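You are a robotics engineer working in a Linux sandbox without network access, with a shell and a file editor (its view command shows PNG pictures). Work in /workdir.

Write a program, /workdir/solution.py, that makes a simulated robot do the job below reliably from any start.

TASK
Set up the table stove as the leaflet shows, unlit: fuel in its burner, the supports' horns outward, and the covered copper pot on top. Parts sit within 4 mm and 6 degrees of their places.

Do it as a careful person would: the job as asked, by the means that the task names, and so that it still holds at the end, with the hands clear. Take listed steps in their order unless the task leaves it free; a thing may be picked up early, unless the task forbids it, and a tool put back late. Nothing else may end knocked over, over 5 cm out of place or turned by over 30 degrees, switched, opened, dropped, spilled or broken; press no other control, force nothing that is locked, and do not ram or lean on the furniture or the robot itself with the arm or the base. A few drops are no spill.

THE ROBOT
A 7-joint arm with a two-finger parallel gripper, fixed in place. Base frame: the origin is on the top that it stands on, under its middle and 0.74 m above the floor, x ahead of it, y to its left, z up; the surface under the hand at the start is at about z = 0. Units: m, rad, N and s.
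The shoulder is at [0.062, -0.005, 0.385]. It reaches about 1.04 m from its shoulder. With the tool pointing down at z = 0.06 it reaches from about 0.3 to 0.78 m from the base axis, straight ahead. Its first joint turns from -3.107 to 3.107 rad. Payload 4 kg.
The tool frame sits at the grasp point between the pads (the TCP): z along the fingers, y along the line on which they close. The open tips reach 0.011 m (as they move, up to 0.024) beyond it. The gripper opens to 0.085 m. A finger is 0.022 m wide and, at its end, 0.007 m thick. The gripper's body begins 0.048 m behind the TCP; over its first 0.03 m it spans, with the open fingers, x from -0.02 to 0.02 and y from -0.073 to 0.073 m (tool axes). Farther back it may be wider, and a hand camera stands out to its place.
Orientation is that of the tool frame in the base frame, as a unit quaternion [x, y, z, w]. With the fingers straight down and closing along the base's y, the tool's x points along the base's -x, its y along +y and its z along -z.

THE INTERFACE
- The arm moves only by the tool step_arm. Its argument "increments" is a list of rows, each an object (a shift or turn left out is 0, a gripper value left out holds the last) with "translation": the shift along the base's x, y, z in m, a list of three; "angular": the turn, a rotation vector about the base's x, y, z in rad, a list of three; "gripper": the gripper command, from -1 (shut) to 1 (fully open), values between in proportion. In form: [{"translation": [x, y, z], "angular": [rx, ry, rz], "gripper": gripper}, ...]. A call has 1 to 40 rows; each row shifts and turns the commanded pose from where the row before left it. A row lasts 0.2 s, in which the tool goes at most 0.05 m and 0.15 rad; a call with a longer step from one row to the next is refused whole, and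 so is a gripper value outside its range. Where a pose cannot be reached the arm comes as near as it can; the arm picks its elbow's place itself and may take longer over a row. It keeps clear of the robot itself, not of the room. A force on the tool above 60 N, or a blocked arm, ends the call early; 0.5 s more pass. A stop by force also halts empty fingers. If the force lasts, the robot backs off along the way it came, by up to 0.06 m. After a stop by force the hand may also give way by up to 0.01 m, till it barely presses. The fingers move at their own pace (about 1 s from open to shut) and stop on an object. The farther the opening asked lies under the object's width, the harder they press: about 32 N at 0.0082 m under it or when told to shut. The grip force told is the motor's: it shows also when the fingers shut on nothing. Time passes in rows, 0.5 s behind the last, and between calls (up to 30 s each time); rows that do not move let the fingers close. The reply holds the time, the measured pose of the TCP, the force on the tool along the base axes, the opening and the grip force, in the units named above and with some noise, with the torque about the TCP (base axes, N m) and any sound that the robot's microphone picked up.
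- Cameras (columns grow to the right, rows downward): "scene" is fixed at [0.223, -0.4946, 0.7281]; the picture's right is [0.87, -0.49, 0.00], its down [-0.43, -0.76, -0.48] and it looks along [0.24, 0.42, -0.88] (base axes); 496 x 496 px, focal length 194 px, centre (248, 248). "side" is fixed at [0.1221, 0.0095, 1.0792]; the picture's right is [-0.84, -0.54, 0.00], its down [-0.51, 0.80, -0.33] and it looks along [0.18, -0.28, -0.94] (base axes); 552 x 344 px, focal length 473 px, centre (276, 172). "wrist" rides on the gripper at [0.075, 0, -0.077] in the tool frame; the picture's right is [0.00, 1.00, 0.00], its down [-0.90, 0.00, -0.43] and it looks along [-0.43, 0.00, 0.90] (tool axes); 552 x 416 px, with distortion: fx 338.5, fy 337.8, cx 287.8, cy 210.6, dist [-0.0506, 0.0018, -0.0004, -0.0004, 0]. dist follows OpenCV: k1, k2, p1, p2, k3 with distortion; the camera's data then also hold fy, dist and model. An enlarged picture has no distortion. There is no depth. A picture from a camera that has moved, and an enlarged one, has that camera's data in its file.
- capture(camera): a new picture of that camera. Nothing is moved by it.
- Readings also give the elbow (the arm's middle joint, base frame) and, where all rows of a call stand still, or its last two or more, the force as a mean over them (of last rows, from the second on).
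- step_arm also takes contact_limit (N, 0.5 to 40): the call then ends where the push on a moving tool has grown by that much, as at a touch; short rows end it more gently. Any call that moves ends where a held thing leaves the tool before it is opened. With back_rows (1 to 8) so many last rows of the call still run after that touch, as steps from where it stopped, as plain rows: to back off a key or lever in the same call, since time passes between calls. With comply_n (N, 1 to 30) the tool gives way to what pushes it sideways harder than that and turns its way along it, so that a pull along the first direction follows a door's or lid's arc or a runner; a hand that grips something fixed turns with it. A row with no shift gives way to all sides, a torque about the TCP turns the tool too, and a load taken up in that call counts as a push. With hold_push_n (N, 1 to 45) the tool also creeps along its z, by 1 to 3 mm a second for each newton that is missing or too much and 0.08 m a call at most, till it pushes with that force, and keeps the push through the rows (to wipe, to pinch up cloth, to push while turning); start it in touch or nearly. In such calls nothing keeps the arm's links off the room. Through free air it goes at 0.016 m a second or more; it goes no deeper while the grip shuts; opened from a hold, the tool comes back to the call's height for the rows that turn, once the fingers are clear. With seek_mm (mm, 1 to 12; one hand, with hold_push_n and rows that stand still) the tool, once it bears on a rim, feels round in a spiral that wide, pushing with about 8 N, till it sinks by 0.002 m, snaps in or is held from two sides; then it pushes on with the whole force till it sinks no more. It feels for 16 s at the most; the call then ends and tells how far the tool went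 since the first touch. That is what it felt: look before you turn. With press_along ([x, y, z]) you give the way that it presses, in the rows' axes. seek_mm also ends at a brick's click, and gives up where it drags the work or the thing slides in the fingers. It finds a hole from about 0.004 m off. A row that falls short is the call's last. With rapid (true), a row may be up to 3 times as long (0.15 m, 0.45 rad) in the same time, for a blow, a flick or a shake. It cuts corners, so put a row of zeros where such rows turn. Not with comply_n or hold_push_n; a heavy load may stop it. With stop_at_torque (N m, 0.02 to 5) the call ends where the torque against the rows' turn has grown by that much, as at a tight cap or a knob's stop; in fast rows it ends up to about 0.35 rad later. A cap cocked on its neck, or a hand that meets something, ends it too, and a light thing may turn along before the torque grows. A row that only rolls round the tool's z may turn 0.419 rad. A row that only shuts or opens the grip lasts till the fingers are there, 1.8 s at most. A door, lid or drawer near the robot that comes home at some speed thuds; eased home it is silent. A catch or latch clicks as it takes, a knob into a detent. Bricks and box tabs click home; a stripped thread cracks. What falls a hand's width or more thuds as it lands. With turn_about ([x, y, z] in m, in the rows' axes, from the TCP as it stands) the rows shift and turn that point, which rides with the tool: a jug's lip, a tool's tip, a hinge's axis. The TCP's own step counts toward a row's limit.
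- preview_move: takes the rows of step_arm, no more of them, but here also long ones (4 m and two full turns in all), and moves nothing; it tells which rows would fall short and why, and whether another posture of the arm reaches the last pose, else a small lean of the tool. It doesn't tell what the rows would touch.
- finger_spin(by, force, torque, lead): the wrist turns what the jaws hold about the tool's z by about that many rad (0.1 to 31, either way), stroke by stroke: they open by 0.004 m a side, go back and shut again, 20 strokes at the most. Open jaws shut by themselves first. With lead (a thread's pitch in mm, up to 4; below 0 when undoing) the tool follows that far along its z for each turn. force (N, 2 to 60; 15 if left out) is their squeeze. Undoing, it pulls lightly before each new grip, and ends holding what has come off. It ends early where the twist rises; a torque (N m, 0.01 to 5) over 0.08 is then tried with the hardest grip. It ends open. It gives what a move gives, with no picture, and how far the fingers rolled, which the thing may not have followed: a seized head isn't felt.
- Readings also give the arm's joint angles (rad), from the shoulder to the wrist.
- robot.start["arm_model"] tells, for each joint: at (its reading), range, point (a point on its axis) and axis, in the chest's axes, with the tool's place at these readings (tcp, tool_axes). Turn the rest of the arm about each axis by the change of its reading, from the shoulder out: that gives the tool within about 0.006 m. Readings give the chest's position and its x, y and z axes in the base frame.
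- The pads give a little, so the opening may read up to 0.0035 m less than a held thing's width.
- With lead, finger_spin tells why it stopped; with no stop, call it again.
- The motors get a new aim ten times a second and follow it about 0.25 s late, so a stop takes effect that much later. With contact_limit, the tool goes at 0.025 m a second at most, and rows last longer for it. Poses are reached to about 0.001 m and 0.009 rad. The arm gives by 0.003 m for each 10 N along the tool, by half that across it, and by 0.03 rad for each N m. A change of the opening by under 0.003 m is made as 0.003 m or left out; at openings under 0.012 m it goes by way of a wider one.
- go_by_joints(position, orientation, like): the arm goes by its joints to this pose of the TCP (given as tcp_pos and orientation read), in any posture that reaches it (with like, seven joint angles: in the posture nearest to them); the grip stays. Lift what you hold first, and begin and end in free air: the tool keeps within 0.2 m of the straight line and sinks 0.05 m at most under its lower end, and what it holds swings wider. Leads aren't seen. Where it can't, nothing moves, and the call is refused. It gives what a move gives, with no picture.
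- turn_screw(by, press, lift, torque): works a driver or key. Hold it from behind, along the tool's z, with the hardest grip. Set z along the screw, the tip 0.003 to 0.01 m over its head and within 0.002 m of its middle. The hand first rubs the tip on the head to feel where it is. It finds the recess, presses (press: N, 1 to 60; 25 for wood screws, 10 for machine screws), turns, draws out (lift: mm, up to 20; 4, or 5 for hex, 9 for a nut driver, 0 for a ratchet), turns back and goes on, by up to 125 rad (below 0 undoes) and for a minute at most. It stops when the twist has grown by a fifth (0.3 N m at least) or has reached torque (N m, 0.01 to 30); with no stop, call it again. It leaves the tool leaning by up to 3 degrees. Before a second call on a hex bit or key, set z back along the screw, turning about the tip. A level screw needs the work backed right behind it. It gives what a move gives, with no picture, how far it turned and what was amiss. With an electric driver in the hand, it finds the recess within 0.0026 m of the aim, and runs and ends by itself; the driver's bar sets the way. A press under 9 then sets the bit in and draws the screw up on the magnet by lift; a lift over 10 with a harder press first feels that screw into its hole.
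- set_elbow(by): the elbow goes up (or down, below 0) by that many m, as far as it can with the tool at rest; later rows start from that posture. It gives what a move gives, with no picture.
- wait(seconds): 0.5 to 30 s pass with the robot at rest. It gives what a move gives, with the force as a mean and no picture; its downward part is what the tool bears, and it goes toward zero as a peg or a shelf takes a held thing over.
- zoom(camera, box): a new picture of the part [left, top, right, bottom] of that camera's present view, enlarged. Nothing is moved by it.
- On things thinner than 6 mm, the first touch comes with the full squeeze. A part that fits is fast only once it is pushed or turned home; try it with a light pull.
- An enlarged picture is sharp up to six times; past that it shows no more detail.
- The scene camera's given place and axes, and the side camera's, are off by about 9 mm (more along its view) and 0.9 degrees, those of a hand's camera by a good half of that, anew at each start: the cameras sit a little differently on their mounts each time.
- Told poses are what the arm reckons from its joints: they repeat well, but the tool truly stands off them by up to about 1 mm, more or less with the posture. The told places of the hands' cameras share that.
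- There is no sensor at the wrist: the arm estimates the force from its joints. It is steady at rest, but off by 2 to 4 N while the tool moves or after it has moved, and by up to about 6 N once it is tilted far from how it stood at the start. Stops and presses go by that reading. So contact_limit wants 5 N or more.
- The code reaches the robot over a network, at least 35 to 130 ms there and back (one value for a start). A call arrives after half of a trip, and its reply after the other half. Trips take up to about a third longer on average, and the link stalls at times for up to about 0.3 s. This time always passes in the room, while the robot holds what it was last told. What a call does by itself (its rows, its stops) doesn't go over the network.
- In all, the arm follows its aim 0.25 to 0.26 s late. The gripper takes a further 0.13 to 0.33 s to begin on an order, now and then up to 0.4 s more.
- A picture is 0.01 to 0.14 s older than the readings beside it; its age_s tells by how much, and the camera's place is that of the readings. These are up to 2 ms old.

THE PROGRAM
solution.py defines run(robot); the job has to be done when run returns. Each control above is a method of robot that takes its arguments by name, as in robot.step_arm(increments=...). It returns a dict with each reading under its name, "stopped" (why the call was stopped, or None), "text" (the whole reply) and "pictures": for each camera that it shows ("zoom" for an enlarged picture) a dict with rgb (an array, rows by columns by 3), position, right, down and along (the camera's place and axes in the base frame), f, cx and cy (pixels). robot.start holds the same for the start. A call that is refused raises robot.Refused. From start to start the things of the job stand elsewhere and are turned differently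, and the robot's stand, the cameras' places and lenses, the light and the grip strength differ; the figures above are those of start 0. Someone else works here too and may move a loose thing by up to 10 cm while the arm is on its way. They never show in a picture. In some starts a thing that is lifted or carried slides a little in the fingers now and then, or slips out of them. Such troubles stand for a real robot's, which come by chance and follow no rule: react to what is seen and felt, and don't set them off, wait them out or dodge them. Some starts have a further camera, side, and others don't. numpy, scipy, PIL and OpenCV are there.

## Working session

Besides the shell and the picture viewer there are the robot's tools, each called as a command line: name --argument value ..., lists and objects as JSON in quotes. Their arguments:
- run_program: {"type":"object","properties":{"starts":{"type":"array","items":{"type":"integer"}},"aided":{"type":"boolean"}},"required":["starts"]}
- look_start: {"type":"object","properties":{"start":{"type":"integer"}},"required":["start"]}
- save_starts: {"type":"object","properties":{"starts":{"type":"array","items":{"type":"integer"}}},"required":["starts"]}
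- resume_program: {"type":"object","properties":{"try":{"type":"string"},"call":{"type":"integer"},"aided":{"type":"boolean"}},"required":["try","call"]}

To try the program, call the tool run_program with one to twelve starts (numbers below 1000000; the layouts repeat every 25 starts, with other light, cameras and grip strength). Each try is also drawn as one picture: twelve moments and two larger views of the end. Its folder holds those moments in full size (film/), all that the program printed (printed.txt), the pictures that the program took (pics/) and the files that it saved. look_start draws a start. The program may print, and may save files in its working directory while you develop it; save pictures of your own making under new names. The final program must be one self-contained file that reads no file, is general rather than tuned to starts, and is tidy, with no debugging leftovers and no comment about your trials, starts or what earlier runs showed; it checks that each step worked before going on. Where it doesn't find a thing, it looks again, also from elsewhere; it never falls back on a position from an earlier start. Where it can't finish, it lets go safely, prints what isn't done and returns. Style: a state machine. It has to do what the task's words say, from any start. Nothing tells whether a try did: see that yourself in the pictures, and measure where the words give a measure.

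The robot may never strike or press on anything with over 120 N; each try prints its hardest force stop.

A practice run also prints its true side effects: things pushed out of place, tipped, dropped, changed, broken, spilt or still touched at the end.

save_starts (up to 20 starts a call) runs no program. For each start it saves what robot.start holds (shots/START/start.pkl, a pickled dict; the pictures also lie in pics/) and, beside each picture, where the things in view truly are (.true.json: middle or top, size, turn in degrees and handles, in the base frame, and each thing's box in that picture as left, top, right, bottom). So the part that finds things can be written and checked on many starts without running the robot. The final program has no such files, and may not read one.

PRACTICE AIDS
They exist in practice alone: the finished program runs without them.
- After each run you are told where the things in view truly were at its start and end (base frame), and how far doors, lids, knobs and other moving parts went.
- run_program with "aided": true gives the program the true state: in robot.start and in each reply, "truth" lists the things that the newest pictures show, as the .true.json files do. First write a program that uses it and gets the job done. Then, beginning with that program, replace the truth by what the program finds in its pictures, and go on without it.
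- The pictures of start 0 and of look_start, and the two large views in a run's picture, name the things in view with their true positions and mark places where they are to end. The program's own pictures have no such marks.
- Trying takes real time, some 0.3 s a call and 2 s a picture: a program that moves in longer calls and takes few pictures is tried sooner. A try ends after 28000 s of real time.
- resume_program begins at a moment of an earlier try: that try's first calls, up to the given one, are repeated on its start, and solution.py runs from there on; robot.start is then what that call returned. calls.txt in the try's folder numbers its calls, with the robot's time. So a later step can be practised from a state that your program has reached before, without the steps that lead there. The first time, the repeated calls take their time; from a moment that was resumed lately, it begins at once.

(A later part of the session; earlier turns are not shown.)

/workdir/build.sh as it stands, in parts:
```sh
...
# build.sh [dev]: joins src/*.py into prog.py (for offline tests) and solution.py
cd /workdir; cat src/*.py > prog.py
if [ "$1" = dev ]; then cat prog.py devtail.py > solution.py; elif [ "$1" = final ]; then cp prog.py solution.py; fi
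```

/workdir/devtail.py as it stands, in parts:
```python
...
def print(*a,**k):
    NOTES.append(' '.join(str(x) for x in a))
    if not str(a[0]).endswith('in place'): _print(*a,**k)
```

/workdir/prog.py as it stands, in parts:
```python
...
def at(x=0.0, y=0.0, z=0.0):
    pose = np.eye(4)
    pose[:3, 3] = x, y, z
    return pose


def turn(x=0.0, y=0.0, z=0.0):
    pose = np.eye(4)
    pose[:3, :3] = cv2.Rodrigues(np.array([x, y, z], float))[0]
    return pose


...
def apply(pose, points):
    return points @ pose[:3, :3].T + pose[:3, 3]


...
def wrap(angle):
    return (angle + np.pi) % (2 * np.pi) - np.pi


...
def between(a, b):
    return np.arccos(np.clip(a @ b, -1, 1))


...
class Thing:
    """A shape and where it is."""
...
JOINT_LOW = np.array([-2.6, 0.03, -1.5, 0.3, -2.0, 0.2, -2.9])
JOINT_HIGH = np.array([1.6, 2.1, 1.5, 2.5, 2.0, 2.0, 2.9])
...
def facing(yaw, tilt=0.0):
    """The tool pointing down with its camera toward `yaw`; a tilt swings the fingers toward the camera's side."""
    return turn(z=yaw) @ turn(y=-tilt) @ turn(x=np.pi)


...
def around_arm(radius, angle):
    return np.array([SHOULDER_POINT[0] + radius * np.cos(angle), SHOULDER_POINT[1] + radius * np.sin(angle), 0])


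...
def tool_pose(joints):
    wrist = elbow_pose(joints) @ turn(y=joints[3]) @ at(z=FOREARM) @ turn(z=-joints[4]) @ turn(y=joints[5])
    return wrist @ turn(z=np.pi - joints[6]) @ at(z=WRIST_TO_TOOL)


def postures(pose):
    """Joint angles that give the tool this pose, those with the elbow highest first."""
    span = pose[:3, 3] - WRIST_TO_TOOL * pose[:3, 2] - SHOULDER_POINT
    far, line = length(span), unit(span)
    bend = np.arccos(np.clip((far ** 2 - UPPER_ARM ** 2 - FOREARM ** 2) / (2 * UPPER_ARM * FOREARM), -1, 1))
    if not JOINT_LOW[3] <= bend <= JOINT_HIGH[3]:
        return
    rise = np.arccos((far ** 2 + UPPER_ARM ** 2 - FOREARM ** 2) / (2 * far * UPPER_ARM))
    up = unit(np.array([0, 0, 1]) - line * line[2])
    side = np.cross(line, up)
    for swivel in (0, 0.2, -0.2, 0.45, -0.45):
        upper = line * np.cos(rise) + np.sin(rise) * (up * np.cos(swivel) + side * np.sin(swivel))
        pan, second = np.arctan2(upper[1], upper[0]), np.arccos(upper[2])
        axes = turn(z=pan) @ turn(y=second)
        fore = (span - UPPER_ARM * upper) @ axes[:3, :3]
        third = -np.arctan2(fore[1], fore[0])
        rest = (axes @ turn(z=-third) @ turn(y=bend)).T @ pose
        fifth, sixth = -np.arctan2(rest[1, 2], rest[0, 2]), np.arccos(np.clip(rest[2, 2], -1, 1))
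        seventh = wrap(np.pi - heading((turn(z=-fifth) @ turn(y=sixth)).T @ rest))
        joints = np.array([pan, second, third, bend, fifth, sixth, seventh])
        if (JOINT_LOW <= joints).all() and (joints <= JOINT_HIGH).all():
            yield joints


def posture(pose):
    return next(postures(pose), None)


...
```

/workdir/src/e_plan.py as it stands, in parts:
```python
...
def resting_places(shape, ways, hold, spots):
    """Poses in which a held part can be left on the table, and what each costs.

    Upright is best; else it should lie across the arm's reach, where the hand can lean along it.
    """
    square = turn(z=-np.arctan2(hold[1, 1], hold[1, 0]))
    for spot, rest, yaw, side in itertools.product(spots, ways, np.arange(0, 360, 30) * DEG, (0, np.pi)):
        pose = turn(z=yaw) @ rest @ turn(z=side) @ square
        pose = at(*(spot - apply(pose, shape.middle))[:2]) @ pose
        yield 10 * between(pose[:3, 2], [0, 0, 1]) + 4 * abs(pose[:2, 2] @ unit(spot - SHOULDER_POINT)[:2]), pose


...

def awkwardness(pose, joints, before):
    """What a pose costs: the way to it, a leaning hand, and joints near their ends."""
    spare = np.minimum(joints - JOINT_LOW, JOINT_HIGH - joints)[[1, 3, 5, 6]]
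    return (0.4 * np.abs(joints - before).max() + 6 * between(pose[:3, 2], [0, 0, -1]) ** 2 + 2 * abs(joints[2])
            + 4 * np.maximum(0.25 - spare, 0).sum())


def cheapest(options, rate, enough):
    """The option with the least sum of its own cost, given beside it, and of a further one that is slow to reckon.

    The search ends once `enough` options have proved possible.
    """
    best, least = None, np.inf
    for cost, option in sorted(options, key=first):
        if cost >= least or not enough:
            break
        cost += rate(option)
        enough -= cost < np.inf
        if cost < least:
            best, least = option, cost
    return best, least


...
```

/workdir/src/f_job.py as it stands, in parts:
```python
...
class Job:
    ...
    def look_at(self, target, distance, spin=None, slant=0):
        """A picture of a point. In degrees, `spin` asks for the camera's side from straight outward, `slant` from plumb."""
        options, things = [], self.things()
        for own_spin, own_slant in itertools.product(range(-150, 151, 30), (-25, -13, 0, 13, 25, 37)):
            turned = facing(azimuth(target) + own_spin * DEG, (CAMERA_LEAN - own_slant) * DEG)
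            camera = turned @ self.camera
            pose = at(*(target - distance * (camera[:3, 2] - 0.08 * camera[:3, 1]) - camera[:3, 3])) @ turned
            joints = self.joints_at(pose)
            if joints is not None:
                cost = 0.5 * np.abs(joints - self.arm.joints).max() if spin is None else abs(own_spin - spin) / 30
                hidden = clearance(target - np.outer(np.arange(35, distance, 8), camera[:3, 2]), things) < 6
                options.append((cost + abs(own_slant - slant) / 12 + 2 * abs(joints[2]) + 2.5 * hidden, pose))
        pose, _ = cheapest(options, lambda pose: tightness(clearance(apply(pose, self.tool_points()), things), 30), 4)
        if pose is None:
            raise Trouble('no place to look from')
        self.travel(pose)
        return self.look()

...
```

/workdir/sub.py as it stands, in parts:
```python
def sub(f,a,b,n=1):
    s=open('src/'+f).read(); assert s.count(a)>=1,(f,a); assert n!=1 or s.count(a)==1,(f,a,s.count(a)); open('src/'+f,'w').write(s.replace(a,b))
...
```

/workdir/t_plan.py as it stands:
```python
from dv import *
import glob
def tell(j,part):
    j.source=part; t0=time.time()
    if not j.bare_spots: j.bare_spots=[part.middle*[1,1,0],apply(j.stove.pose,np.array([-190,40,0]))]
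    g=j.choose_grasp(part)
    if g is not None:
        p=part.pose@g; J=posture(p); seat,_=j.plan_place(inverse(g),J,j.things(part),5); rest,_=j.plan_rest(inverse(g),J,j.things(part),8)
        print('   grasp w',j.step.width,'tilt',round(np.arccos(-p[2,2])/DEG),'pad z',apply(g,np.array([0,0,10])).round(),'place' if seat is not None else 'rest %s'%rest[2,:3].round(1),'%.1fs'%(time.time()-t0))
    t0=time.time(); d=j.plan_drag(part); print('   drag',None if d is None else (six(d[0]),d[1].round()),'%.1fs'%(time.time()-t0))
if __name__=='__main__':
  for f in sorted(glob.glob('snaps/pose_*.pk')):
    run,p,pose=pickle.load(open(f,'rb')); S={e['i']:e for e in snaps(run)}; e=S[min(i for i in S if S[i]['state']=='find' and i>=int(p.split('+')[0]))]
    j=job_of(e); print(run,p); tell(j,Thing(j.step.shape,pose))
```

```bash
cd /workdir && python - <<'E'
import pickle
st=pickle.load(open('shots/1/start.pkl','rb')); m=st['arm_model']; print([j['range'] for j in (m['joints'] if isinstance(m,dict) and 'joints' in m else m)] if True else 0)
E
python - <<'E'
import os; os.chdir('/workdir')
from sub import *
sub('c_hand.py','''        joints = np.array([pan, second, third, bend, fifth, sixth, seventh])
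        if (JOINT_LOW <= joints).all() and (joints <= JOINT_HIGH).all():
            yield joints
''','''        if abs(fifth) > JOINT_HIGH[4]:
            fifth, sixth, seventh = wrap(fifth + np.pi), -sixth, wrap(seventh + np.pi)
        joints = np.array([pan, second, third, bend, fifth, sixth, seventh])
        if spare(joints).min() >= 0:
            yield joints
''')
sub('c_hand.py','''def postures(pose):''','''def spare(joints):
    """How far each joint is from the ends of its working range. The wrist may bend either way, but isn't kept straight."""
    angles = np.r_[joints[:5], abs(joints[5]), joints[6]]
    return np.minimum(angles - JOINT_LOW, JOINT_HIGH - angles)


def postures(pose):''')
between('e_plan.py','''def awkwardness(''','''def cheapest(''','''def contortion(joints):
    """What a posture costs: an elbow off to the side, a wrist bent backward, and joints near their ends."""
    return 2 * abs(joints[2]) + 1.5 * (joints[5] < 0) + 4 * np.maximum(0.25 - spare(joints)[[1, 3, 5, 6]], 0).sum()


def awkwardness(pose, joints, before):
    """What a pose costs: the way to it, a leaning hand, and the posture."""
    return 0.4 * np.abs(joints - before).max() + 6 * between(pose[:3, 2], [0, 0, -1]) ** 2 + contortion(joints)


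''')
sub('f_job.py',"+ 2 * abs(joints[2]) + 2.5 * hidden","+ 2 * abs(joints[2]) + (joints[5] < 0) + 2.5 * hidden")
sub('e_plan.py','''        pose = turn(z=yaw) @ rest @ turn(z=side) @ square
        pose = at(*(spot - apply(pose, shape.middle))[:2]) @ pose
''','''        laid = Thing(shape, turn(z=yaw) @ rest @ turn(z=side) @ square)
        pose = at(*(spot - laid.middle)[:2], -laid.bottom) @ laid.pose
''')
E
./build.sh dev; python t_why.py 016_start204_129 016_start204_218 016_start202_125+127; python t_plan.py | grep -v drag; python - <<'E'
import os; os.chdir('/workdir')
from prog import *
rng=np.random.default_rng(0); n=0; worst=0
for _ in range(400):
    p=at(*around_arm(rng.uniform(300,650),rng.uniform(-1,1)))@at(z=30)@facing(rng.uniform(-3,3),rng.uniform(-1,1)); J=posture(p)
    if J is not None: n+=J[5]<0; worst=max(worst,np.abs(tool_pose(J)-p).max())
print(n,worst)
E
```

```text
016_start204 129 [-0.71 -0.7   0.  ]
    32 30:place*1 30:stand*2 45:place*2 45:stand*4 60:place*1 60:rest*1 60:stand*4 75:rest*6 90:rest*6 105:rest*6 120:hit copper pot -0*1 120:hit copper pot -2*1 120:ik2*2 120:rest*2 135:ik*6 150:ik*3
    6.5 
016_start204 218 [-0.01  1.    0.  ]
    32 30:ik*3 45:ik*6 60:hit copper pot -1*2 60:hit support holder -8*2 60:ik2*2 75:hit copper pot -1*2 75:hit copper pot -2*2 75:hit support holder -8*2 90:hit copper pot -0*2 90:hit support holder -8*2 90:rest*2 105:hit copper pot -1*2 105:hit support holder -8*2 105:rest*2 120:hit support holder -8*2 120:hit support holder 1*2 120:rest*2 135:hit support holder -1*2 135:hit support holder -8*2 135:rest*2 150:hit support holder -1*1 150:hit support holder -5*1 150:hit support holder -8*1
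    6.5 
016_start202 125+127 [-0.21 -0.9  -0.38]
    32 
    6.5 60:ik*6 75:ik2*2 75:rest*4 90:rest*6 105:rest*6 120:rest*6 135:hit support holder 0*2 135:hit support holder 1*2 135:nowhere*2 150:hit support holder -0*2 150:hit support holder 0*2 150:hit support holder 1*2 165:hit pot support -4*1 165:hit stove base -6*1 165:hit support holder -2*2 165:hit support holder 1*1
016_start201 154
   grasp w 32 tilt 16 pad z [ 1. 12. 66.] rest [0. 1. 0.] 0.4s
016_start202 121+125
   grasp w 6.5 tilt 52 pad z [ 4. -0. 36.] place 0.4s
016_start202 125+127
   grasp w 6.5 tilt 22 pad z [-4. -0. 68.] rest [-1.  0.  0.] 1.2s
016_start204 129
   grasp w 32 tilt 45 pad z [ 0. 15. 71.] place 0.6s
016_start204 218
   grasp w 32 tilt 0 pad z [-0. 11. 51.] rest [0. 1. 0.] 0.8s
016_start206 92
   grasp w 70 tilt 30 pad z [-0. -4. 15.] rest [0. 1. 0.] 0.9s
016_start210 169
016_start212 129+132
   grasp w 6.5 tilt 45 pad z [ 4. -0. 71.] place 0.6s
45 6.252776074688882e-13Traceback (most recent call last):
  File "<stdin>", line 2, in <module>
TypeError: string indices must be integers, not 'str'
```

```bash
cd /workdir && python -c "
import pickle
st=pickle.load(open('shots/1/start.pkl','rb')); m=st['arm_model']; print(str(m)[:1500])" | grep -o "'range': \[[^]]*\]" | tr '\n' ' '; pkill -f snap.py; grep DROPS= solution.py
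```

```text
'range': [[-3.05433, 3.05433] DROPS={0:.15,1:.15,2:.2,3:.6,4:.5,5:.5,6:.6,7:.3,8:.3,9:.3}
```

run_program --starts '[226,227,229,231,233,235,237,240]'

```text
start 226: the program ran to its end; ended at 381 s after 279 calls; force stops 0; side effects: none; picture: runs/017_start226/film.png
truly, at the start (base frame, m): stove base middle [0.36, -0.348, 0.021], turned 0.0 degrees; fuel cup middle [0.205, -0.122, 0.012], turned -94.0 degrees; fuel block middle [0.318, -0.094, 0.014], turned 125.0 degrees; flame spreader middle [0.512, -0.417, 0.026], turned -180.0 degrees; pot support middle [0.188, -0.225, 0.05], turned -81.0 degrees; pot support middle [0.146, -0.231, 0.05], turned -81.0 degrees; pot support middle [0.105, -0.237, 0.05], turned -81.0 degrees; pot support middle [0.063, -0.244, 0.05], turned -81.0 degrees; trivet ring middle [0.65, -0.216, 0.007], turned 176.0 degrees; copper pot middle [0.145, -0.365, 0.028], turned 180.0 degrees; wooden pot lid middle [0.726, -0.508, 0.017], turned -146.0 degrees; leaflet middle [0.337, -0.567, 0.133], turned 180.0 degrees; support holder middle [0.125, -0.233, 0.011], turned -171.0 degrees
truly, at the end (base frame, m): stove base middle [0.36, -0.348, 0.021], turned 0.0 degrees; fuel cup middle [0.361, -0.348, 0.046], turned 175.0 degrees; fuel block middle [0.36, -0.348, 0.057], turned 49.0 degrees; flame spreader middle [0.36, -0.349, 0.06], turned 149.0 degrees; pot support middle [0.188, -0.225, 0.05], turned -82.0 degrees; pot support middle [0.146, -0.231, 0.05], turned -82.0 degrees; pot support middle [0.512, -0.418, 0.044], turned 60.0 degrees; pot support middle [0.296, -0.347, 0.062], turned 0.0 degrees; trivet ring middle [0.65, -0.216, 0.007], turned 176.0 degrees; copper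 pot middle [0.145, -0.365, 0.028], turned 180.0 degrees; wooden pot lid middle [0.726, -0.508, 0.017], turned -146.0 degrees; leaflet middle [0.337, -0.567, 0.133], turned 180.0 degrees
REFUSED go_by_joints it found no way there; nothing moved [ 0.27  0.88  0.6   2.32  1.76  0.34 -0.07]
place: the arm finds no way there
#249 REFUSED go_by_joints it found no way there; nothing moved [-0.17  0.78  0.    2.32  1.69  0.78  0.05]
#250 REFUSED go_by_joints it found no way there; nothing moved [-0.37  0.8  -0.28  2.32  1.68  0.98  0.08]
#251 REFUSED go_by_joints it found no way there; nothing moved [0.04 0.8  0.28 2.32 1.7  0.58 0.01]
#252 REFUSED go_by_joints it found no way there; nothing moved [-0.6   0.88 -0.6   2.32  1.69  1.23  0.11]
#253 REFUSED go_by_joints it found no way there; nothing moved [ 0.27  0.88  0.6   2.32  1.76  0.34 -0.07]
place: the arm finds no way there
#255 REFUSED go_by_joints it found no way there; nothing moved [-0.17  0.78  0.    2.32  1.69  0.78  0.05]
#256 REFUSED go_by_joints it found no way there; nothing moved [-0.37  0.8  -0.28  2.32  1.68  0.98  0.08]
#257 REFUSED go_by_joints it found no way there; nothing moved [0.04 0.8  0.28 2.32 1.7  0.58 0.01]
#258 REFUSED go_by_joints it found no way there; nothing moved [-0.6   0.88 -0.6   2.32  1.69  1.23  0.11]
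#259 REFUSED go_by_joints it found no way there; nothing moved [ 0.27  0.88  0.6   2.32  1.76  0.34 -0.07]
place: the arm finds no way there
#261 REFUSED go_by_joints it found no way there; nothing moved [-0.17  0.78  0.    2.32  1.69  0.78  0.05]
#262 REFUSED go_by_joints it found no way there; nothing moved [-0.37  0.8  -0.28  2.32  1.68  0.98  0.08]
#263 REFUSED go_by_joints it found no way there; nothing moved [0.04 0.8  0.28 2.32 1.7  0.58 0.01]
#264 REFUSED go_by_joints it found no way there; nothing moved [-0.6   0.88 -0.6   2.32  1.69  1.23  0.11]
#265 REFUSED go_by_joints it found no way there; nothing moved [ 0.27  0.88  0.6   2.32  1.76  0.34 -0.07]
place: the arm finds no way there
#267 REFUSED go_by_joints it found no way there; nothing moved [-0.17  0.78  0.    2.32  1.69  0.78  0.05]
#268 REFUSED go_by_joints it found no way there; nothing moved [-0.37  0.8  -0.28  2.32  1.68  0.98  0.08]
#269 REFUSED go_by_joints it found no way there; nothing moved [0.04 0.8  0.28 2.32 1.7  0.58 0.01]
#270 REFUSED go_by_joints it found no way there; nothing moved [-0.6   0.88 -0.6   2.32  1.69  1.23  0.11]
#271 REFUSED go_by_joints it found no way there; nothing moved [ 0.27  0.88  0.6   2.32  1.76  0.34 -0.07]
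place: the arm finds no way there
Not done: pot support, pot support, pot support, trivet ring, copper pot, wooden pot lid
calls 280 t 381.4 wall 471

start 227: the program ran to its end; ended at 692 s after 388 calls; force stops 0; side effects: none; picture: runs/017_start227/film.png
truly, at the start (base frame, m): stove base middle [0.494, -0.082, 0.021], turned -35.0 degrees; fuel cup middle [0.389, -0.247, 0.012], turned -166.0 degrees; fuel block middle [0.254, -0.243, 0.014], turned -93.0 degrees; flame spreader middle [0.446, 0.184, 0.026], turned -9.0 degrees; pot support middle [0.535, -0.304, 0.05], turned 59.0 degrees; pot support middle [0.571, -0.326, 0.05], turned 59.0 degrees; pot support middle [0.607, -0.348, 0.05], turned 59.0 degrees; pot support middle [0.643, -0.37, 0.05], turned 59.0 degrees; trivet ring middle [0.296, 0.027, 0.007], turned -39.0 degrees; copper pot middle [0.717, -0.244, 0.028], turned -38.0 degrees; wooden pot lid middle [0.221, 0.237, 0.017], turned 21.0 degrees; leaflet middle [0.76, 0.046, 0.133], turned -46.0 degrees
truly, at the end (base frame, m): stove base middle [0.494, -0.082, 0.021], turned -35.0 degrees; fuel cup middle [0.494, -0.082, 0.046], turned -155.0 degrees; fuel block middle [0.493, -0.082, 0.057], turned -38.0 degrees; flame spreader middle [0.495, -0.082, 0.06], turned -14.0 degrees; pot support middle [0.532, -0.028, 0.062], turned 56.0 degrees; pot support middle [0.548, -0.12, 0.062], turned -35.0 degrees; pot support middle [0.439, -0.044, 0.062], turned 145.0 degrees; pot support middle [0.455, -0.136, 0.062], turned -126.0 degrees; trivet ring middle [0.494, -0.082, 0.103], turned -89.0 degrees; copper pot middle [0.495, -0.082, 0.129], turned -35.0 degrees; wooden pot lid middle [0.494,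 -0.083, 0.167], turned 31.0 degrees; leaflet middle [0.76, 0.046, 0.133], turned -46.0 degrees; support holder middle [0.589, -0.337, 0.011], turned -31.0 degrees
camera [-3.3, 5.6, 4.7, -0.1, 0.1, -0.3] found 7
#144 PRACTICE DROP pot support [-103.8, -175.3, 97.6]
place: the pot support has slipped
#155 found ['0.68 576 -267 44 up 0.00 0.00 1.00']
#192 PRACTICE DROP pot support [-150.3, -287.8, 47.2]
place: the pot support has slipped
#203 found ['0.74 585 -431 3 up 0.00 -1.00 0.00']
pick: the pot support is not between the fingers
pick: the pot support is not where it was
#224 found ['0.79 660 -495 3 up 0.00 -1.00 0.00']
#224 no grasp
drag: the pot support had to be drawn into the open
#240 found ['0.79 615 -533 3 up 0.00 -1.00 0.00']
#240 no grasp
drag: the pot support had to be drawn into the open
#255 found ['0.81 560 -523 3 up 0.00 -1.00 0.00']
regrasp: the pot support has to be taken anew
regrasp: the pot support has to be taken anew
The stove is set up.
calls 389 t 691.6 wall 874

start 229: the program ran to its end; ended at 1189 s after 294 calls; force stops 0; side effects: none; picture: runs/017_start229/film.png
truly, at the start (base frame, m): stove base middle [0.375, 0.339, 0.021], turned 13.0 degrees; fuel cup middle [0.22, 0.104, 0.012], turned -173.0 degrees; fuel block middle [-0.012, 0.438, 0.014], turned 159.0 degrees; flame spreader middle [0.374, 0.081, 0.026], turned -60.0 degrees; pot support middle [0.652, 0.223, 0.05], turned 89.0 degrees; pot support middle [0.694, 0.222, 0.05], turned 89.0 degrees; pot support middle [0.736, 0.222, 0.05], turned 89.0 degrees; pot support middle [0.778, 0.221, 0.05], turned 89.0 degrees; trivet ring middle [0.146, 0.267, 0.007], turned 13.0 degrees; copper pot middle [0.691, 0.363, 0.028], turned -9.0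 degrees; wooden pot lid middle [0.159, 0.457, 0.017], turned 92.0 degrees
truly, at the end (base frame, m): stove base middle [0.375, 0.339, 0.021], turned 13.0 degrees; fuel cup middle [0.375, 0.34, 0.046], turned -86.0 degrees; fuel block middle [0.375, 0.339, 0.057], turned 50.0 degrees; flame spreader middle [0.375, 0.338, 0.06], turned -21.0 degrees; pot support middle [0.652, 0.223, 0.05], turned 89.0 degrees; pot support middle [0.694, 0.222, 0.05], turned 89.0 degrees; pot support middle [0.736, 0.222, 0.05], turned 89.0 degrees; pot support middle [0.778, 0.221, 0.05], turned 89.0 degrees; trivet ring middle [0.146, 0.267, 0.007], turned 13.0 degrees; copper pot middle [0.691, 0.363, 0.028], turned -9.0 degrees; wooden pot lid middle [0.159, 0.457, 0.017], turned 92.0 degrees; flask shell middle [-0.27, 0.185, 0.058], turned 0.0 degrees; leaflet middle [-0.495, 0.414, 0.133], turned 0.0 degrees; spout collar middle [-0.26, 0.025, 0.03], turned 0.0 degrees; flask foot middle [-0.495, 0.115, 0.02], turned 0.0 degrees
camera [-0.4, 1.8, 5.9, -0.3, -0.2, 1.1] found 7
#95 PRACTICE DROP pot support [-169.2, -250.5, 67.3]
place: the pot support has slipped
#107 not found ['0.36 412 411 49 up -1.00 0.00 0.00']
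#113 not found ['0.34 651 223 50 up 0.00 0.00 1.00']
#121 not found ['0.23 652 223 50 up 0.00 0.00 1.00']
#128 not found ['0.36 -356 345 44 up 0.00 0.00 1.00']
#134 not found ['0.31 -366 340 3 up 0.00 1.00 0.00']
#142 not found ['0.27 652 223 50 up 0.00 0.00 1.00']
#150 not found ['0.32 434 273 37 up 0.00 1.00 0.00']
find: the pot support is not to be seen
#160 not found ['0.35 651 223 50 up 0.00 0.00 1.00']
#167 not found ['0.21 652 222 70 up -0.02 0.01 1.00']
#173 not found ['0.14 334 339 49 up -1.00 0.00 0.00']
#179 not found ['0.36 -344 467 15 up 1.00 0.00 0.00']
#180 REFUSED go_by_joints it found no way there; nothing moved [ 1.33  0.24 -0.69  1.6   0.3   1.21 -0.78]
#186 not found ['0.34 -367 338 3 up 0.00 1.00 0.00']
#194 not found ['0.31 651 223 50 up 0.00 0.00 1.00']
#204 not found ['0.28 651 223 50 up 0.00 0.00 1.00']
find: the pot support is not to be seen
#212 not found ['0.22 388 433 49 up -1.00 0.00 0.00']
#218 not found ['0.22 418 359 49 up -1.00 0.00 0.00']
#225 not found ['0.15 337 352 89 up 0.00 0.01 1.00']
#227 REFUSED go_by_joints it found no way there; nothing moved [ 1.54  0.41 -0.42  1.42  0.53  1.6  -2.2 ]
#233 not found ['0.19 356 265 51 up 0.12 0.96 0.25']
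#234 REFUSED go_by_joints it found no way there; nothing moved [ 1.55  0.31  0.    1.47  0.    1.36 -1.3 ]
#240 not found ['0.33 -362 332 15 up 1.00 0.00 0.00']
#246 not found ['0.30 418 341 49 up -1.00 0.00 0.00']
#253 not found ['0.13 382 261 37 up -0.00 -1.00 -0.00']
find: the pot support is not to be seen
#262 not found ['0.33 651 223 50 up 0.00 0.00 1.00']
#272 not found ['0.37 651 223 50 up 0.00 0.00 1.00']
#280 not found ['0.27 651 223 50 up 0.00 0.00 1.00']
#287 not found ['0.22 436 260 3 up 0.00 1.00 0.00']
#293 found ['0.47 -371 366 15 up 1.00 0.00 -0.00']
#293 no grasp
drag: no way to take the pot support
Not done: pot support, pot support, pot support, pot support, trivet ring, copper pot, wooden pot lid
calls 295 t 1188.5 wall 1637

start 231: the program ran to its end; ended at 832 s after 432 calls; force stops 0; side effects: none; picture: runs/017_start231/film.png
truly, at the start (base frame, m): stove base middle [0.394, 0.075, 0.021], turned -35.0 degrees; fuel cup middle [0.248, 0.167, 0.012], turned 51.0 degrees; fuel block middle [0.255, 0.27, 0.014], turned 140.0 degrees; flame spreader middle [0.184, 0.033, 0.026], turned 65.0 degrees; pot support middle [0.463, -0.164, 0.05], turned 25.0 degrees; pot support middle [0.481, -0.202, 0.05], turned 25.0 degrees; pot support middle [0.499, -0.24, 0.05], turned 25.0 degrees; pot support middle [0.517, -0.278, 0.05], turned 25.0 degrees; trivet ring middle [0.115, 0.282, 0.007], turned -43.0 degrees; copper pot middle [0.597, -0.071, 0.028], turned -47.0 degrees; wooden pot lid middle [0.267, 0.513, 0.017], turned -163.0 degrees; leaflet middle [0.608, 0.187, 0.133], turned -45.0 degrees; support holder middle [0.489, -0.222, 0.011], turned -65.0 degrees
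truly, at the end (base frame, m): stove base middle [0.394, 0.075, 0.021], turned -35.0 degrees; fuel cup middle [0.394, 0.075, 0.046], turned 57.0 degrees; fuel block middle [0.395, 0.076, 0.057], turned 150.0 degrees; flame spreader middle [0.394, 0.076, 0.06], turned 29.0 degrees; pot support middle [0.356, 0.022, 0.062], turned -125.0 degrees; pot support middle [0.431, 0.129, 0.062], turned 55.0 degrees; pot support middle [0.449, 0.038, 0.062], turned -35.0 degrees; pot support middle [0.34, 0.113, 0.062], turned 145.0 degrees; trivet ring middle [0.394, 0.076, 0.103], turned -63.0 degrees; copper pot middle [0.395, 0.074, 0.129], turned -36.0 degrees; wooden pot lid middle [0.394, 0.075, 0.167], turned 117.0 degrees; leaflet middle [0.608, 0.187, 0.133], turned -45.0 degrees; support holder middle [0.49, -0.221, 0.011], turned -65.0 degrees
camera [5.0, -1.2, 1.1, 0.1, 0.2, 0.2] found 7
#31 PRACTICE DROP fuel cup [-5.4, 168.5, 71.9]
place: the fuel cup has slipped
#42 found ['0.88 266 158 12 up 0.00 0.00 1.00']
pick: the fuel cup is not between the fingers
#106 step_arm stopped: stopped in row 4: the held thing left the tool; the commanded pose is now the measured one 0.0569
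pick: stopped in row 4: the held thing left the tool; the commanded pose is now the measured one
#117 found ['0.92 178 39 26 up 0.00 0.00 1.00']
#150 PRACTICE DROP pot support [-57.0, -151.8, 71.8]
place: the pot support has slipped
#159 found ['0.83 365 -74 3 up 0.00 1.00 0.00']
#245 PRACTICE DROP pot support [-89.8, -122.2, 123.3]
place: the pot support has slipped
#254 found ['0.82 411 -166 15 up 1.00 -0.00 0.00']
pick: the pot support is not where it was
#266 found ['0.70 411 -166 15 up 1.00 0.00 0.00']
#266 no grasp
drag: the pot support had to be drawn into the open
#281 found ['0.85 404 -178 3 up 0.00 -1.00 0.00']
#281 no grasp
drag: the pot support had to be drawn into the open
#295 found ['0.82 357 -213 3 up 0.00 -1.00 0.00']
#377 go_by_joints stopped: the held thing left the tool; the commanded pose is now the measured one 0.0
place: the wooden pot lid has slipped
#387 found ['0.84 271 516 17 up 0.00 0.00 1.00']
#398 go_by_joints stopped: the held thing left the tool; the commanded pose is now the measured one 0.0
place: the wooden pot lid has slipped
#408 found ['0.83 271 520 17 up 0.00 0.00 1.00']
The stove is set up.
calls 433 t 831.4 wall 1007

start 233: the program ran to its end; ended at 618 s after 347 calls; force stops 0; side effects: none; picture: runs/017_start233/film.png
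truly, at the start (base frame, m): stove base middle [0.43, 0.349, 0.021], turned -3.0 degrees; fuel cup middle [0.377, 0.177, 0.012], turned -83.0 degrees; fuel block middle [0.228, 0.336, 0.014], turned 19.0 degrees; flame spreader middle [0.193, 0.445, 0.026], turned -123.0 degrees; pot support middle [0.585, 0.132, 0.05], turned 119.0 degrees; pot support middle [0.621, 0.153, 0.05], turned 119.0 degrees; pot support middle [0.658, 0.173, 0.05], turned 119.0 degrees; pot support middle [0.694, 0.194, 0.05], turned 119.0 degrees; trivet ring middle [0.163, 0.221, 0.007], turned -1.0 degrees; copper pot middle [0.682, 0.367, 0.028], turned -7.0 degrees; wooden pot lid middle [0.034, 0.468, 0.017], turned 98.0 degrees; support holder middle [0.64, 0.162, 0.011], turned 29.0 degrees
truly, at the end (base frame, m): stove base middle [0.43, 0.349, 0.021], turned -3.0 degrees; pot support middle [0.496, 0.345, 0.062], turned -3.0 degrees; pot support middle [0.365, 0.353, 0.062], turned 177.0 degrees; pot support middle [0.433, 0.416, 0.062], turned 87.0 degrees; pot support middle [0.426, 0.283, 0.062], turned -92.0 degrees; trivet ring middle [0.43, 0.349, 0.103], turned -124.0 degrees; copper pot middle [0.431, 0.349, 0.129], turned -2.0 degrees; wooden pot lid middle [0.429, 0.349, 0.167], turned 65.0 degrees; leaflet middle [0.5, 0.567, 0.133], turned 0.0 degrees; support holder middle [0.64, 0.162, 0.011], turned 30.0 degrees
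#9 REFUSED go_by_joints it found no way there; nothing moved [ 1.58  0.46 -0.36  1.09  0.54  1.84 -2.07]
camera [2.6, 4.6, -8.5, -0.4, -0.0, 0.0] found 7
#98 PRACTICE DROP pot support [-152.9, -56.4, 71.9]
place: the pot support has slipped
#108 found ['0.81 540 119 3 up 0.00 -1.00 0.00']
#108 no grasp
drag: the pot support had to be drawn into the open
#122 found ['0.79 496 87 5 up 0.02 -1.00 -0.00']
#209 PRACTICE DROP pot support [-74.8, -101.6, 72.0]
place: the pot support has slipped
#220 found ['0.74 577 333 3 up 0.00 -1.00 0.00']
#220 no grasp
drag: the pot support had to be drawn into the open
#234 found ['0.83 575 276 3 up 0.00 -1.00 0.00']
regrasp: the pot support has to be taken anew
The stove is set up.
calls 348 t 618.4 wall 791

start 235: the program ran to its end; ended at 628 s after 376 calls; force stops 0; side effects: none; picture: runs/017_start235/film.png
truly, at the start (base frame, m): stove base middle [0.3, -0.434, 0.021], turned -89.0 degrees; fuel cup middle [0.116, -0.383, 0.012], turned 12.0 degrees; fuel block middle [0.246, -0.291, 0.014], turned -53.0 degrees; flame spreader middle [0.36, -0.264, 0.026], turned 25.0 degrees; pot support middle [0.135, -0.551, 0.05], turned -6.0 degrees; pot support middle [0.131, -0.592, 0.05], turned -6.0 degrees; pot support middle [0.127, -0.634, 0.05], turned -6.0 degrees; pot support middle [0.123, -0.676, 0.05], turned -6.0 degrees; trivet ring middle [0.127, -0.227, 0.007], turned -83.0 degrees; copper pot middle [0.324, -0.664, 0.028], turned -98.0 degrees; wooden pot lid middle [0.359, -0.031, 0.017], turned -89.0 degrees; support holder middle [0.128, -0.613, 0.011], turned -96.0 degrees
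truly, at the end (base frame, m): stove base middle [0.3, -0.434, 0.021], turned -89.0 degrees; fuel block middle [0.3, -0.435, 0.057], turned -83.0 degrees; flame spreader middle [0.3, -0.434, 0.06], turned -7.0 degrees; pot support middle [0.366, -0.434, 0.062], turned 1.0 degrees; pot support middle [0.234, -0.434, 0.062], turned -180.0 degrees; pot support middle [0.331, -0.295, 0.004], turned -59.0 degrees; pot support middle [0.122, -0.676, 0.05], turned -6.0 degrees; trivet ring middle [0.127, -0.227, 0.007], turned -83.0 degrees; copper pot middle [0.324, -0.664, 0.028], turned -98.0 degrees; wooden pot lid middle [0.359, -0.031, 0.017], turned -89.0 degrees; leaflet middle [0.574, -0.46, 0.133], turned -90.0 degrees
camera [-0.1, 1.1, -1.8, 0.7, 0.0, -0.1] found 7
#121 PRACTICE DROP pot support [-171.6, -157.5, 80.7]
place: the pot support has slipped
#132 found ['0.71 189 -595 28 up -0.94 0.12 -0.30']
regrasp: the pot support has to be taken anew
#159 step_arm stopped: stopped in row 4: the held thing left the tool; the commanded pose is now the measured one 0.0
pick: stopped in row 4: the held thing left the tool; the commanded pose is now the measured one
#170 found ['0.81 360 -263 15 up -1.00 0.00 0.00']
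#201 step_arm stopped: stopped in row 4: the held thing left the tool; the commanded pose is now the measured one 0.0
pick: stopped in row 4: the held thing left the tool; the commanded pose is now the measured one
#213 found ['0.47 126 -633 50 up 0.00 0.00 1.00']
#225 PRACTICE DROP pot support [-0.2, 65.7, 121.9]
place: the pot support has slipped
#234 found ['0.81 302 -283 3 up 0.00 1.00 0.00']
regrasp: the pot support has to be taken anew
#260 go_by_joints stopped: the held thing left the tool; the commanded pose is now the measured one 0.0
place: the pot support has slipped
#268 found ['0.72 360 -273 3 up 0.00 1.00 0.00']
place: the pot support stops 14 mm short
place: the pot support stops 14 mm short
place: the pot support stops 14 mm short
place: the pot support stops 14 mm short
place: the pot support stops 14 mm short
place: the pot support stops 14 mm short
place: the pot support stops 14 mm short
place: the pot support stops 13 mm short
Not done: pot support, pot support, trivet ring, copper pot, wooden pot lid
calls 377 t 628.1 wall 824

start 237: the program ran to its end; ended at 1222 s after 340 calls; force stops 0; side effects: none; picture: runs/017_start237/film.png
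truly, at the start (base frame, m): stove base middle [0.408, 0.153, 0.021], turned 103.0 degrees; fuel cup middle [0.295, 0.351, 0.012], turned 142.0 degrees; fuel block middle [0.418, 0.338, 0.014], turned -120.0 degrees; flame spreader middle [0.462, 0.42, 0.026], turned 100.0 degrees; pot support middle [0.688, 0.156, 0.05], turned 115.0 degrees; pot support middle [0.726, 0.173, 0.05], turned 115.0 degrees; pot support middle [0.764, 0.191, 0.05], turned 115.0 degrees; pot support middle [0.802, 0.208, 0.05], turned 115.0 degrees; trivet ring middle [0.163, 0.277, 0.007], turned -4.0 degrees; copper pot middle [0.733, 0.363, 0.028], turned -13.0 degrees; wooden pot lid middle [0.119, 0.471, 0.017], turned 114.0 degrees; support holder middle [0.745, 0.181, 0.011], turned 25.0 degrees
truly, at the end (base frame, m): stove base middle [0.408, 0.153, 0.021], turned 103.0 degrees; fuel cup middle [0.408, 0.154, 0.046], turned 124.0 degrees; fuel block middle [0.408, 0.154, 0.057], turned -153.0 degrees; flame spreader middle [0.409, 0.153, 0.06], turned 128.0 degrees; pot support middle [0.687, 0.156, 0.05], turned 115.0 degrees; pot support middle [0.726, 0.173, 0.05], turned 115.0 degrees; pot support middle [0.764, 0.191, 0.05], turned 115.0 degrees; pot support middle [0.802, 0.208, 0.05], turned 115.0 degrees; trivet ring middle [0.163, 0.277, 0.007], turned -4.0 degrees; copper pot middle [0.733, 0.363, 0.028], turned -13.0 degrees; wooden pot lid middle [0.119, 0.471, 0.017], turned 114.0 degrees; support holder middle [0.745, 0.181, 0.011], turned 25.0 degrees
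camera [-0.9, 0.0, -0.3, -0.1, -0.4, 0.1] found 7
pick: the flame spreader is not where it was
#78 found ['0.85 491 357 26 up 0.00 0.00 1.00']
#113 PRACTICE DROP pot support [-57.6, -273.3, 50.9]
place: the pot support has slipped
#126 not found ['0.41 687 155 50 up 0.00 0.00 1.00']
#133 not found ['0.24 491 134 37 up -0.00 -1.00 -0.00']
#141 not found ['0.33 687 155 50 up 0.00 0.00 1.00']
#150 not found ['0.18 679 388 15 up -1.00 0.00 0.00']
#152 REFUSED go_by_joints it found no way there; nothing moved [ 1.4   0.18 -0.    1.64 -0.    1.12  0.02]
#158 not found ['0.34 -250 360 3 up 0.00 -1.00 -0.00']
#167 not found ['0.33 687 155 50 up 0.00 0.00 1.00']
find: the pot support is not to be seen
#181 not found ['0.41 687 155 50 up 0.00 0.00 1.00']
#187 not found ['0.34 687 155 50 up 0.00 0.00 1.00']
#197 not found ['0.34 687 155 50 up 0.00 0.00 1.00']
#199 REFUSED go_by_joints it found no way there; nothing moved [ 1.46  0.15  0.    1.77  0.46  1.25 -1.7 ]
#205 not found ['0.11 376 164 37 up 0.00 1.00 0.00']
#206 REFUSED go_by_joints it found no way there; nothing moved [ 1.45  0.18 -0.    1.63  0.12  1.15 -0.6 ]
#212 not found ['0.29 -390 467 3 up 0.00 1.00 0.00']
#221 not found ['0.29 687 155 50 up 0.00 0.00 1.00']
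#230 not found ['0.28 687 155 50 up 0.00 0.00 1.00']
find: the pot support is not to be seen
#238 not found ['0.32 687 155 50 up 0.00 0.00 1.00']
#246 not found ['0.35 687 155 50 up 0.00 0.00 1.00']
#254 not found ['0.30 687 155 50 up 0.00 0.00 1.00']
#262 not found ['0.12 356 178 49 up -1.00 -0.00 -0.00']
#263 REFUSED go_by_joints it found no way there; nothing moved [ 1.58  0.41 -0.43  1.45  0.52  1.59 -2.22]
#270 not found ['0.08 330 90 15 up 1.00 -0.00 0.00']
#278 not found ['0.39 687 155 50 up 0.00 0.00 1.00']
#288 not found ['0.27 686 155 50 up 0.00 0.00 1.00']
find: the pot support is not to be seen
#296 not found ['0.33 687 155 50 up 0.00 0.00 1.00']
#306 not found ['0.40 687 155 50 up 0.00 0.00 1.00']
#314 not found ['0.31 687 155 50 up 0.00 0.00 1.00']
#323 not found ['0.17 349 219 37 up 0.00 1.00 0.00']
#330 not found ['0.30 687 155 50 up 0.00 0.00 1.00']
#339 not found ['0.31 687 155 50 up 0.00 0.00 1.00']
find: the pot support is not to be seen
Not done: pot support, pot support, pot support, pot support, trivet ring, copper pot, wooden pot lid
calls 341 t 1222.4 wall 1604

start 240: the program ran to its end; ended at 1175 s after 271 calls; force stops 0; side effects: none; picture: runs/017_start240/film.png
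truly, at the start (base frame, m): stove base middle [0.051, -0.503, 0.021], turned 134.0 degrees; fuel cup middle [0.202, -0.408, 0.012], turned 138.0 degrees; fuel block middle [0.232, -0.516, 0.014], turned -47.0 degrees; flame spreader middle [0.139, -0.637, 0.026], turned 149.0 degrees; pot support middle [0.048, -0.295, 0.05], turned -140.0 degrees; pot support middle [0.021, -0.263, 0.05], turned -140.0 degrees; pot support middle [-0.006, -0.23, 0.05], turned -140.0 degrees; pot support middle [-0.032, -0.198, 0.05], turned -140.0 degrees; trivet ring middle [0.367, -0.626, 0.007], turned 150.0 degrees; copper pot middle [-0.12, -0.339, 0.028], turned 151.0 degrees; wooden pot lid middle [0.22, -0.794, 0.017], turned 150.0 degrees; leaflet middle [-0.15, -0.648, 0.133], turned 133.0 degrees; support holder middle [0.008, -0.246, 0.011], turned 130.0 degrees
truly, at the end (base frame, m): stove base middle [0.051, -0.503, 0.021], turned 134.0 degrees; fuel cup middle [0.051, -0.504, 0.046], turned 122.0 degrees; fuel block middle [0.051, -0.503, 0.057], turned -47.0 degrees; flame spreader middle [0.051, -0.504, 0.06], turned 163.0 degrees; pot support middle [0.048, -0.295, 0.05], turned -140.0 degrees; pot support middle [0.021, -0.263, 0.05], turned -140.0 degrees; pot support middle [-0.038, -0.315, 0.004], turned 44.0 degrees; pot support middle [0.005, -0.455, 0.062], turned 134.0 degrees; trivet ring middle [0.367, -0.626, 0.007], turned 150.0 degrees; copper pot middle [-0.122, -0.34, 0.028], turned 151.0 degrees; wooden pot lid middle [0.22, -0.794, 0.017], turned 150.0 degrees; support holder middle [0.008, -0.246, 0.011], turned 130.0 degrees; leaflet middle [-0.15, -0.648, 0.133], turned 133.0 degrees
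camera [1.4, 0.9, -0.9, 0.5, -0.4, -0.4] found 7
#99 PRACTICE DROP pot support [0.4, -65.3, 113.8]
place: the pot support has slipped
#110 not found ['0.32 5 -455 62 up 0.00 0.00 1.00']
#116 not found ['0.40 5 -455 62 up 0.00 0.00 1.00']
#122 not found ['0.28 -4 -448 77 up 0.00 0.00 1.00']
#128 not found ['0.31 5 -455 62 up 0.00 0.00 1.00']
#134 not found ['0.44 5 -455 62 up 0.00 0.00 1.00']
#140 not found ['0.25 14 -477 37 up 0.00 1.00 0.00']
#147 not found ['0.34 6 -455 62 up 0.00 0.00 1.00']
find: the pot support is not to be seen
#157 not found ['0.37 4 -455 77 up 0.00 0.00 -1.00']
#163 not found ['0.26 4 -455 62 up 0.00 0.00 1.00']
#169 not found ['0.35 5 -455 62 up 0.00 0.00 1.00']
#175 not found ['0.36 5 -455 62 up 0.00 0.00 1.00']
#181 not found ['0.33 5 -455 62 up 0.00 0.00 1.00']
#187 not found ['0.26 -10 -441 77 up 0.00 0.00 1.00']
#193 not found ['0.33 3 -455 77 up 0.00 0.00 1.00']
find: the pot support is not to be seen
#201 not found ['0.36 5 -455 77 up 0.00 -0.00 -1.00']
#207 not found ['0.32 5 -455 62 up 0.00 0.00 1.00']
#213 not found ['0.22 0 -448 79 up -0.39 0.02 0.92']
#219 not found ['0.37 5 -455 62 up 0.00 0.00 1.00']
#225 found ['0.47 5 -455 62 up 0.00 0.00 1.00']
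#236 PRACTICE DROP pot support [-128.3, -203.8, 118.6]
place: the pot support has slipped
#246 found ['0.73 -37 -314 3 up 0.00 1.00 0.00']
#246 no grasp
drag: no way to take the pot support
#254 found ['0.70 -37 -314 3 up 0.00 1.00 0.00']
#254 no grasp
drag: no way to take the pot support
#262 found ['0.75 -37 -314 3 up 0.00 1.00 0.00']
#262 no grasp
drag: no way to take the pot support
#270 found ['0.76 -38 -314 3 up 0.00 1.00 0.00']
#270 no grasp
drag: no way to take the pot support
Not done: pot support, pot support, pot support, trivet ring, copper pot, wooden pot lid
calls 272 t 1174.5 wall 1689
```

```bash
cd /workdir; grep -v "REFUSED\|touch\|   stove" runs/017_start226/notes.txt | sed -n '14,48p' | cut -c1-130; grep -m3 REFUSED runs/017_start226/notes.txt; echo; grep -v "REFUSED\|   stove" runs/017_start235/notes.txt | sed -n '/#121/,$p' | cut -c1-130 | head -70
```

```text
#58 at [0.0, -0.0, 18.5, 0.3, -0.0, 0.2]
#59 at [0.1, 0.2, -0.5, 0.2, 0.0, 0.2]
#62 check [-0.1, -0.1, -0.0, 0.0, -0.3, 0.0] [0.91 0.98]
fuel block: in place
#72 hold [-0.0, -0.1, -0.3, -0.2, -0.0, -0.0] q 0.83 w 69.9 kept 0.83 slid 0.82
#72 picked flame spreader 0.81 [-0.1, 0.1, 0.0, 0.0, -0.0, 0.0]
#77 hold [0.0, -0.0, -0.1, 0.1, -0.0, -0.0] q 0.80 w 69.9 kept 0.80 slid 0.79
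#79 hold [0.0, 0.0, 0.0, -0.1, -0.0, -0.0] q 0.79 w 69.9 kept 0.79 slid 0.79
#84 at [0.0, -0.6, 30.9, 0.2, -0.0, 0.1]
#85 at [0.4, -0.6, 0.0, 0.2, -0.0, 0.1]
#88 check [0.4, -0.6, -0.0, -0.1, 0.0, 0.0] [0.9  0.91]
flame spreader: in place
#98 hold [0.0, -0.1, -0.1, 1.2, -0.0, -0.3] q 0.54 w 31.9 kept 0.51 slid 0.54
#98 picked pot support 0.29 [0.4, -0.0, -0.1, -0.0, -0.0, -0.0]
#103 hold [0.0, -0.1, -0.1, 0.0, 0.0, 0.0] q 0.49 w 31.9 kept 0.46 slid 0.49
#105 hold [0.1, -0.1, -0.0, -0.1, 0.0, 0.1] q 0.49 w 31.9 kept 0.48 slid 0.49
#110 at [-0.8, 0.6, 17.4, -0.1, 0.2, -0.3]
#111 at [-0.8, 0.7, 15.8, 0.1, -0.1, -0.3]
#112 at [-0.7, 0.4, 15.7, -0.1, -0.1, -0.3]
place: the pot support stops 16 mm short
#115 hold [-0.0, -0.0, -0.1, -0.2, -0.0, 0.1] q 0.48 w 31.9 kept 0.44 slid 0.48
#117 hold [0.1, -0.0, -0.0, -0.0, -0.0, 0.0] q 0.48 w 31.9 kept 0.45 slid 0.48
#122 at [-0.3, -0.9, 16.8, -0.1, 0.4, 0.0]
#123 at [-0.5, 0.2, 15.6, -0.1, 0.2, 0.0]
#124 at [-0.7, 0.5, 15.6, -0.1, 0.2, 0.0]
place: the pot support stops 16 mm short
#127 hold [-0.0, 0.1, -0.1, -0.0, -0.0, 0.1] q 0.47 w 31.9 kept 0.42 slid 0.47
#129 hold [0.0, -0.0, -0.0, -0.0, -0.0, 0.1] q 0.47 w 31.9 kept 0.47 slid 0.47
#133 at [-0.4, 0.2, 17.1, 0.1, -0.3, -0.1]
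#134 at [-0.3, 0.5, 15.4, 0.1, -0.3, -0.1]
#135 at [-0.3, 0.5, 15.4, -0.2, -0.6, -0.1]
place: the pot support stops 15 mm short
#138 hold [-0.0, 0.0, -0.1, -0.0, 0.0, 0.0] q 0.48 w 31.9 kept 0.44 slid 0.48
#140 hold [0.0, -0.0, -0.0, -0.0, 0.0, 0.0] q 0.48 w 31.9 kept 0.45 slid 0.48
#142 at [0.1, 0.0, 19.5, -0.2, -0.3, 0.4]
#225 REFUSED go_by_joints it found no way there; nothing moved [-0.17  0.78  0.    2.32  1.69  0.78  0.05]
#226 REFUSED go_by_joints it found no way there; nothing moved [-0.37  0.8  -0.28  2.32  1.68  0.98  0.08]
#227 REFUSED go_by_joints it found no way there; nothing moved [0.04 0.8  0.28 2.32 1.7  0.58 0.01]

#121 PRACTICE DROP pot support [-171.6, -157.5, 80.7]
place: the pot support has slipped
#132 found ['0.71 189 -595 28 up -0.94 0.12 -0.30']
#141 hold [0.0, -0.2, 0.0, -0.4, 0.0, 0.0] q 0.65 w 8.0 kept 0.61 slid 0.65
#141 picked pot support 0.74 [-0.2, -0.1, 0.0, 0.0, 0.0, 0.0]
#146 touch [-1.0, 1.7, -1.0]
regrasp: the pot support has to be taken anew
#159 step_arm stopped: stopped in row 4: the held thing left the tool; the commanded pose is now the measured one 0.0
pick: stopped in row 4: the held thing left the tool; the commanded pose is now the measured one
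#170 found ['0.81 360 -263 15 up -1.00 0.00 0.00']
#180 hold [-0.1, 0.1, -0.1, 0.0, -0.0, 0.0] q 0.61 w 8.0 kept 0.61 slid 0.61
#180 picked pot support 0.62 [-0.1, 0.1, 0.1, -0.0, 0.0, -0.0]
#184 hold [-0.1, -0.1, -0.1, -0.0, 0.0, -0.1] q 0.70 w 8.0 kept 0.69 slid 0.70
#186 hold [-0.0, -0.1, -0.0, -0.0, 0.0, -0.0] q 0.74 w 8.0 kept 0.73 slid 0.74
#189 at [-0.3, -0.2, 18.3, -0.2, 0.1, -0.4]
#190 at [-0.5, 0.0, -2.5, -0.2, -0.0, -0.3]
#193 check [-0.9, -0.2, -0.0, -0.1, -0.2, 0.3] [0.72 0.61]
pot support: in place
#201 step_arm stopped: stopped in row 4: the held thing left the tool; the commanded pose is now the measured one 0.0
pick: stopped in row 4: the held thing left the tool; the commanded pose is now the measured one
#213 found ['0.47 126 -633 50 up 0.00 0.00 1.00']
#222 hold [-0.2, 0.5, -0.2, 0.2, 0.0, 0.1] q 0.78 w 32.0 kept 0.76 slid 0.78
#222 picked pot support 0.76 [0.3, -0.1, -0.0, 0.0, -0.0, 0.0]
#225 PRACTICE DROP pot support [-0.2, 65.7, 121.9]
place: the pot support has slipped
#234 found ['0.81 302 -283 3 up 0.00 1.00 0.00']
#243 hold [-0.1, 0.1, -0.1, -0.2, 0.0, 0.2] q 0.59 w 31.6 kept 0.59 slid 0.59
#243 picked pot support 0.65 [0.0, -0.0, -0.0, 0.0, 0.0, 0.1]
#245 touch [-1.6, 1.2, -0.8]
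regrasp: the pot support has to be taken anew
#259 hold [0.8, 0.4, 0.6, 0.1, 9.2, -0.2] q 0.61 w 32.0 kept 0.44 slid 0.61
#259 picked pot support 0.48 [-0.7, 0.4, 0.7, 0.0, 0.0, 0.0]
#260 go_by_joints stopped: the held thing left the tool; the commanded pose is now the measured one 0.0
place: the pot support has slipped
#268 found ['0.72 360 -273 3 up 0.00 1.00 0.00']
#278 hold [1.0, 0.2, 0.8, 0.2, 10.7, 0.4] q 0.65 w 32.0 kept 0.50 slid 0.65
#278 picked pot support 0.54 [-1.0, 0.2, 1.0, -0.0, -0.0, -0.0]
#283 hold [-1.1, 0.1, 1.5, -0.2, -0.4, 0.4] q 0.68 w 32.0 kept 0.55 slid 0.68
#285 hold [0.0, -0.0, 0.0, -0.0, 0.0, 0.1] q 0.70 w 32.0 kept 0.70 slid 0.70
#288 at [-0.5, -0.1, 18.3, 0.1, 0.2, -0.5]
#289 touch [-2.0, 0.3, -0.3]
#289 at [0.3, 0.1, 14.0, 0.1, 0.1, -0.3]
#290 touch [-0.3, -0.3, 1.0]
#290 at [-0.2, -0.1, 14.1, -0.4, 0.3, -0.6]
place: the pot support stops 14 mm short
#293 hold [-0.0, 0.0, -0.0, 0.0, -0.0, 0.0] q 0.68 w 32.0 kept 0.68 slid 0.68
#295 hold [0.0, 0.0, -0.0, 0.0, -0.0, 0.0] q 0.70 w 32.0 kept 0.69 slid 0.70
#300 at [-0.3, 0.9, 17.3, 0.1, 0.1, -0.2]
#301 touch [-1.0, 0.6, 1.2]
#301 at [-0.2, -0.1, 14.0, -0.3, 0.1, -0.2]
#302 touch [-0.1, 0.2, 0.5]
#302 at [-0.2, 0.6, 14.1, -0.2, 0.1, 0.0]
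place: the pot support stops 14 mm short
#305 hold [0.0, -0.1, -0.0, -0.1, 0.0, -0.0] q 0.68 w 32.0 kept 0.66 slid 0.68
#307 hold [0.0, -0.0, -0.0, -0.0, -0.0, -0.1] q 0.73 w 32.0 kept 0.71 slid 0.73
#312 at [-1.2, -0.5, 17.3, -0.1, 0.3, 0.1]
#313 touch [-1.4, 0.5, 0.4]
#313 at [-0.9, -0.3, 13.7, -0.2, 0.4, 0.1]
#314 touch [0.1, 0.9, -0.3]
#314 at [-0.7, 0.7, 13.9, -0.1, 0.4, 0.1]
place: the pot support stops 14 mm short
#317 hold [0.0, -0.0, -0.0, -0.2, 0.0, -0.1] q 0.72 w 32.0 kept 0.71 slid 0.72
#319 hold [0.0, -0.1, 0.0, -0.0, 0.0, 0.1] q 0.69 w 32.0 kept 0.69 slid 0.69
#323 at [0.0, 0.1, 18.1, -0.1, -0.0, -0.1]
#324 touch [-1.5, 1.1, 0.0]
#324 at [0.6, 0.4, 13.5, -0.2, -0.0, -0.1]
#325 touch [-1.6, -0.6, 1.2]
#325 at [1.0, 1.4, 13.7, 0.0, -0.2, 0.1]
place: the pot support stops 14 mm short
#328 hold [-0.0, 0.1, -0.0, -0.1, 0.0, -0.2] q 0.71 w 32.0 kept 0.70 slid 0.71
```

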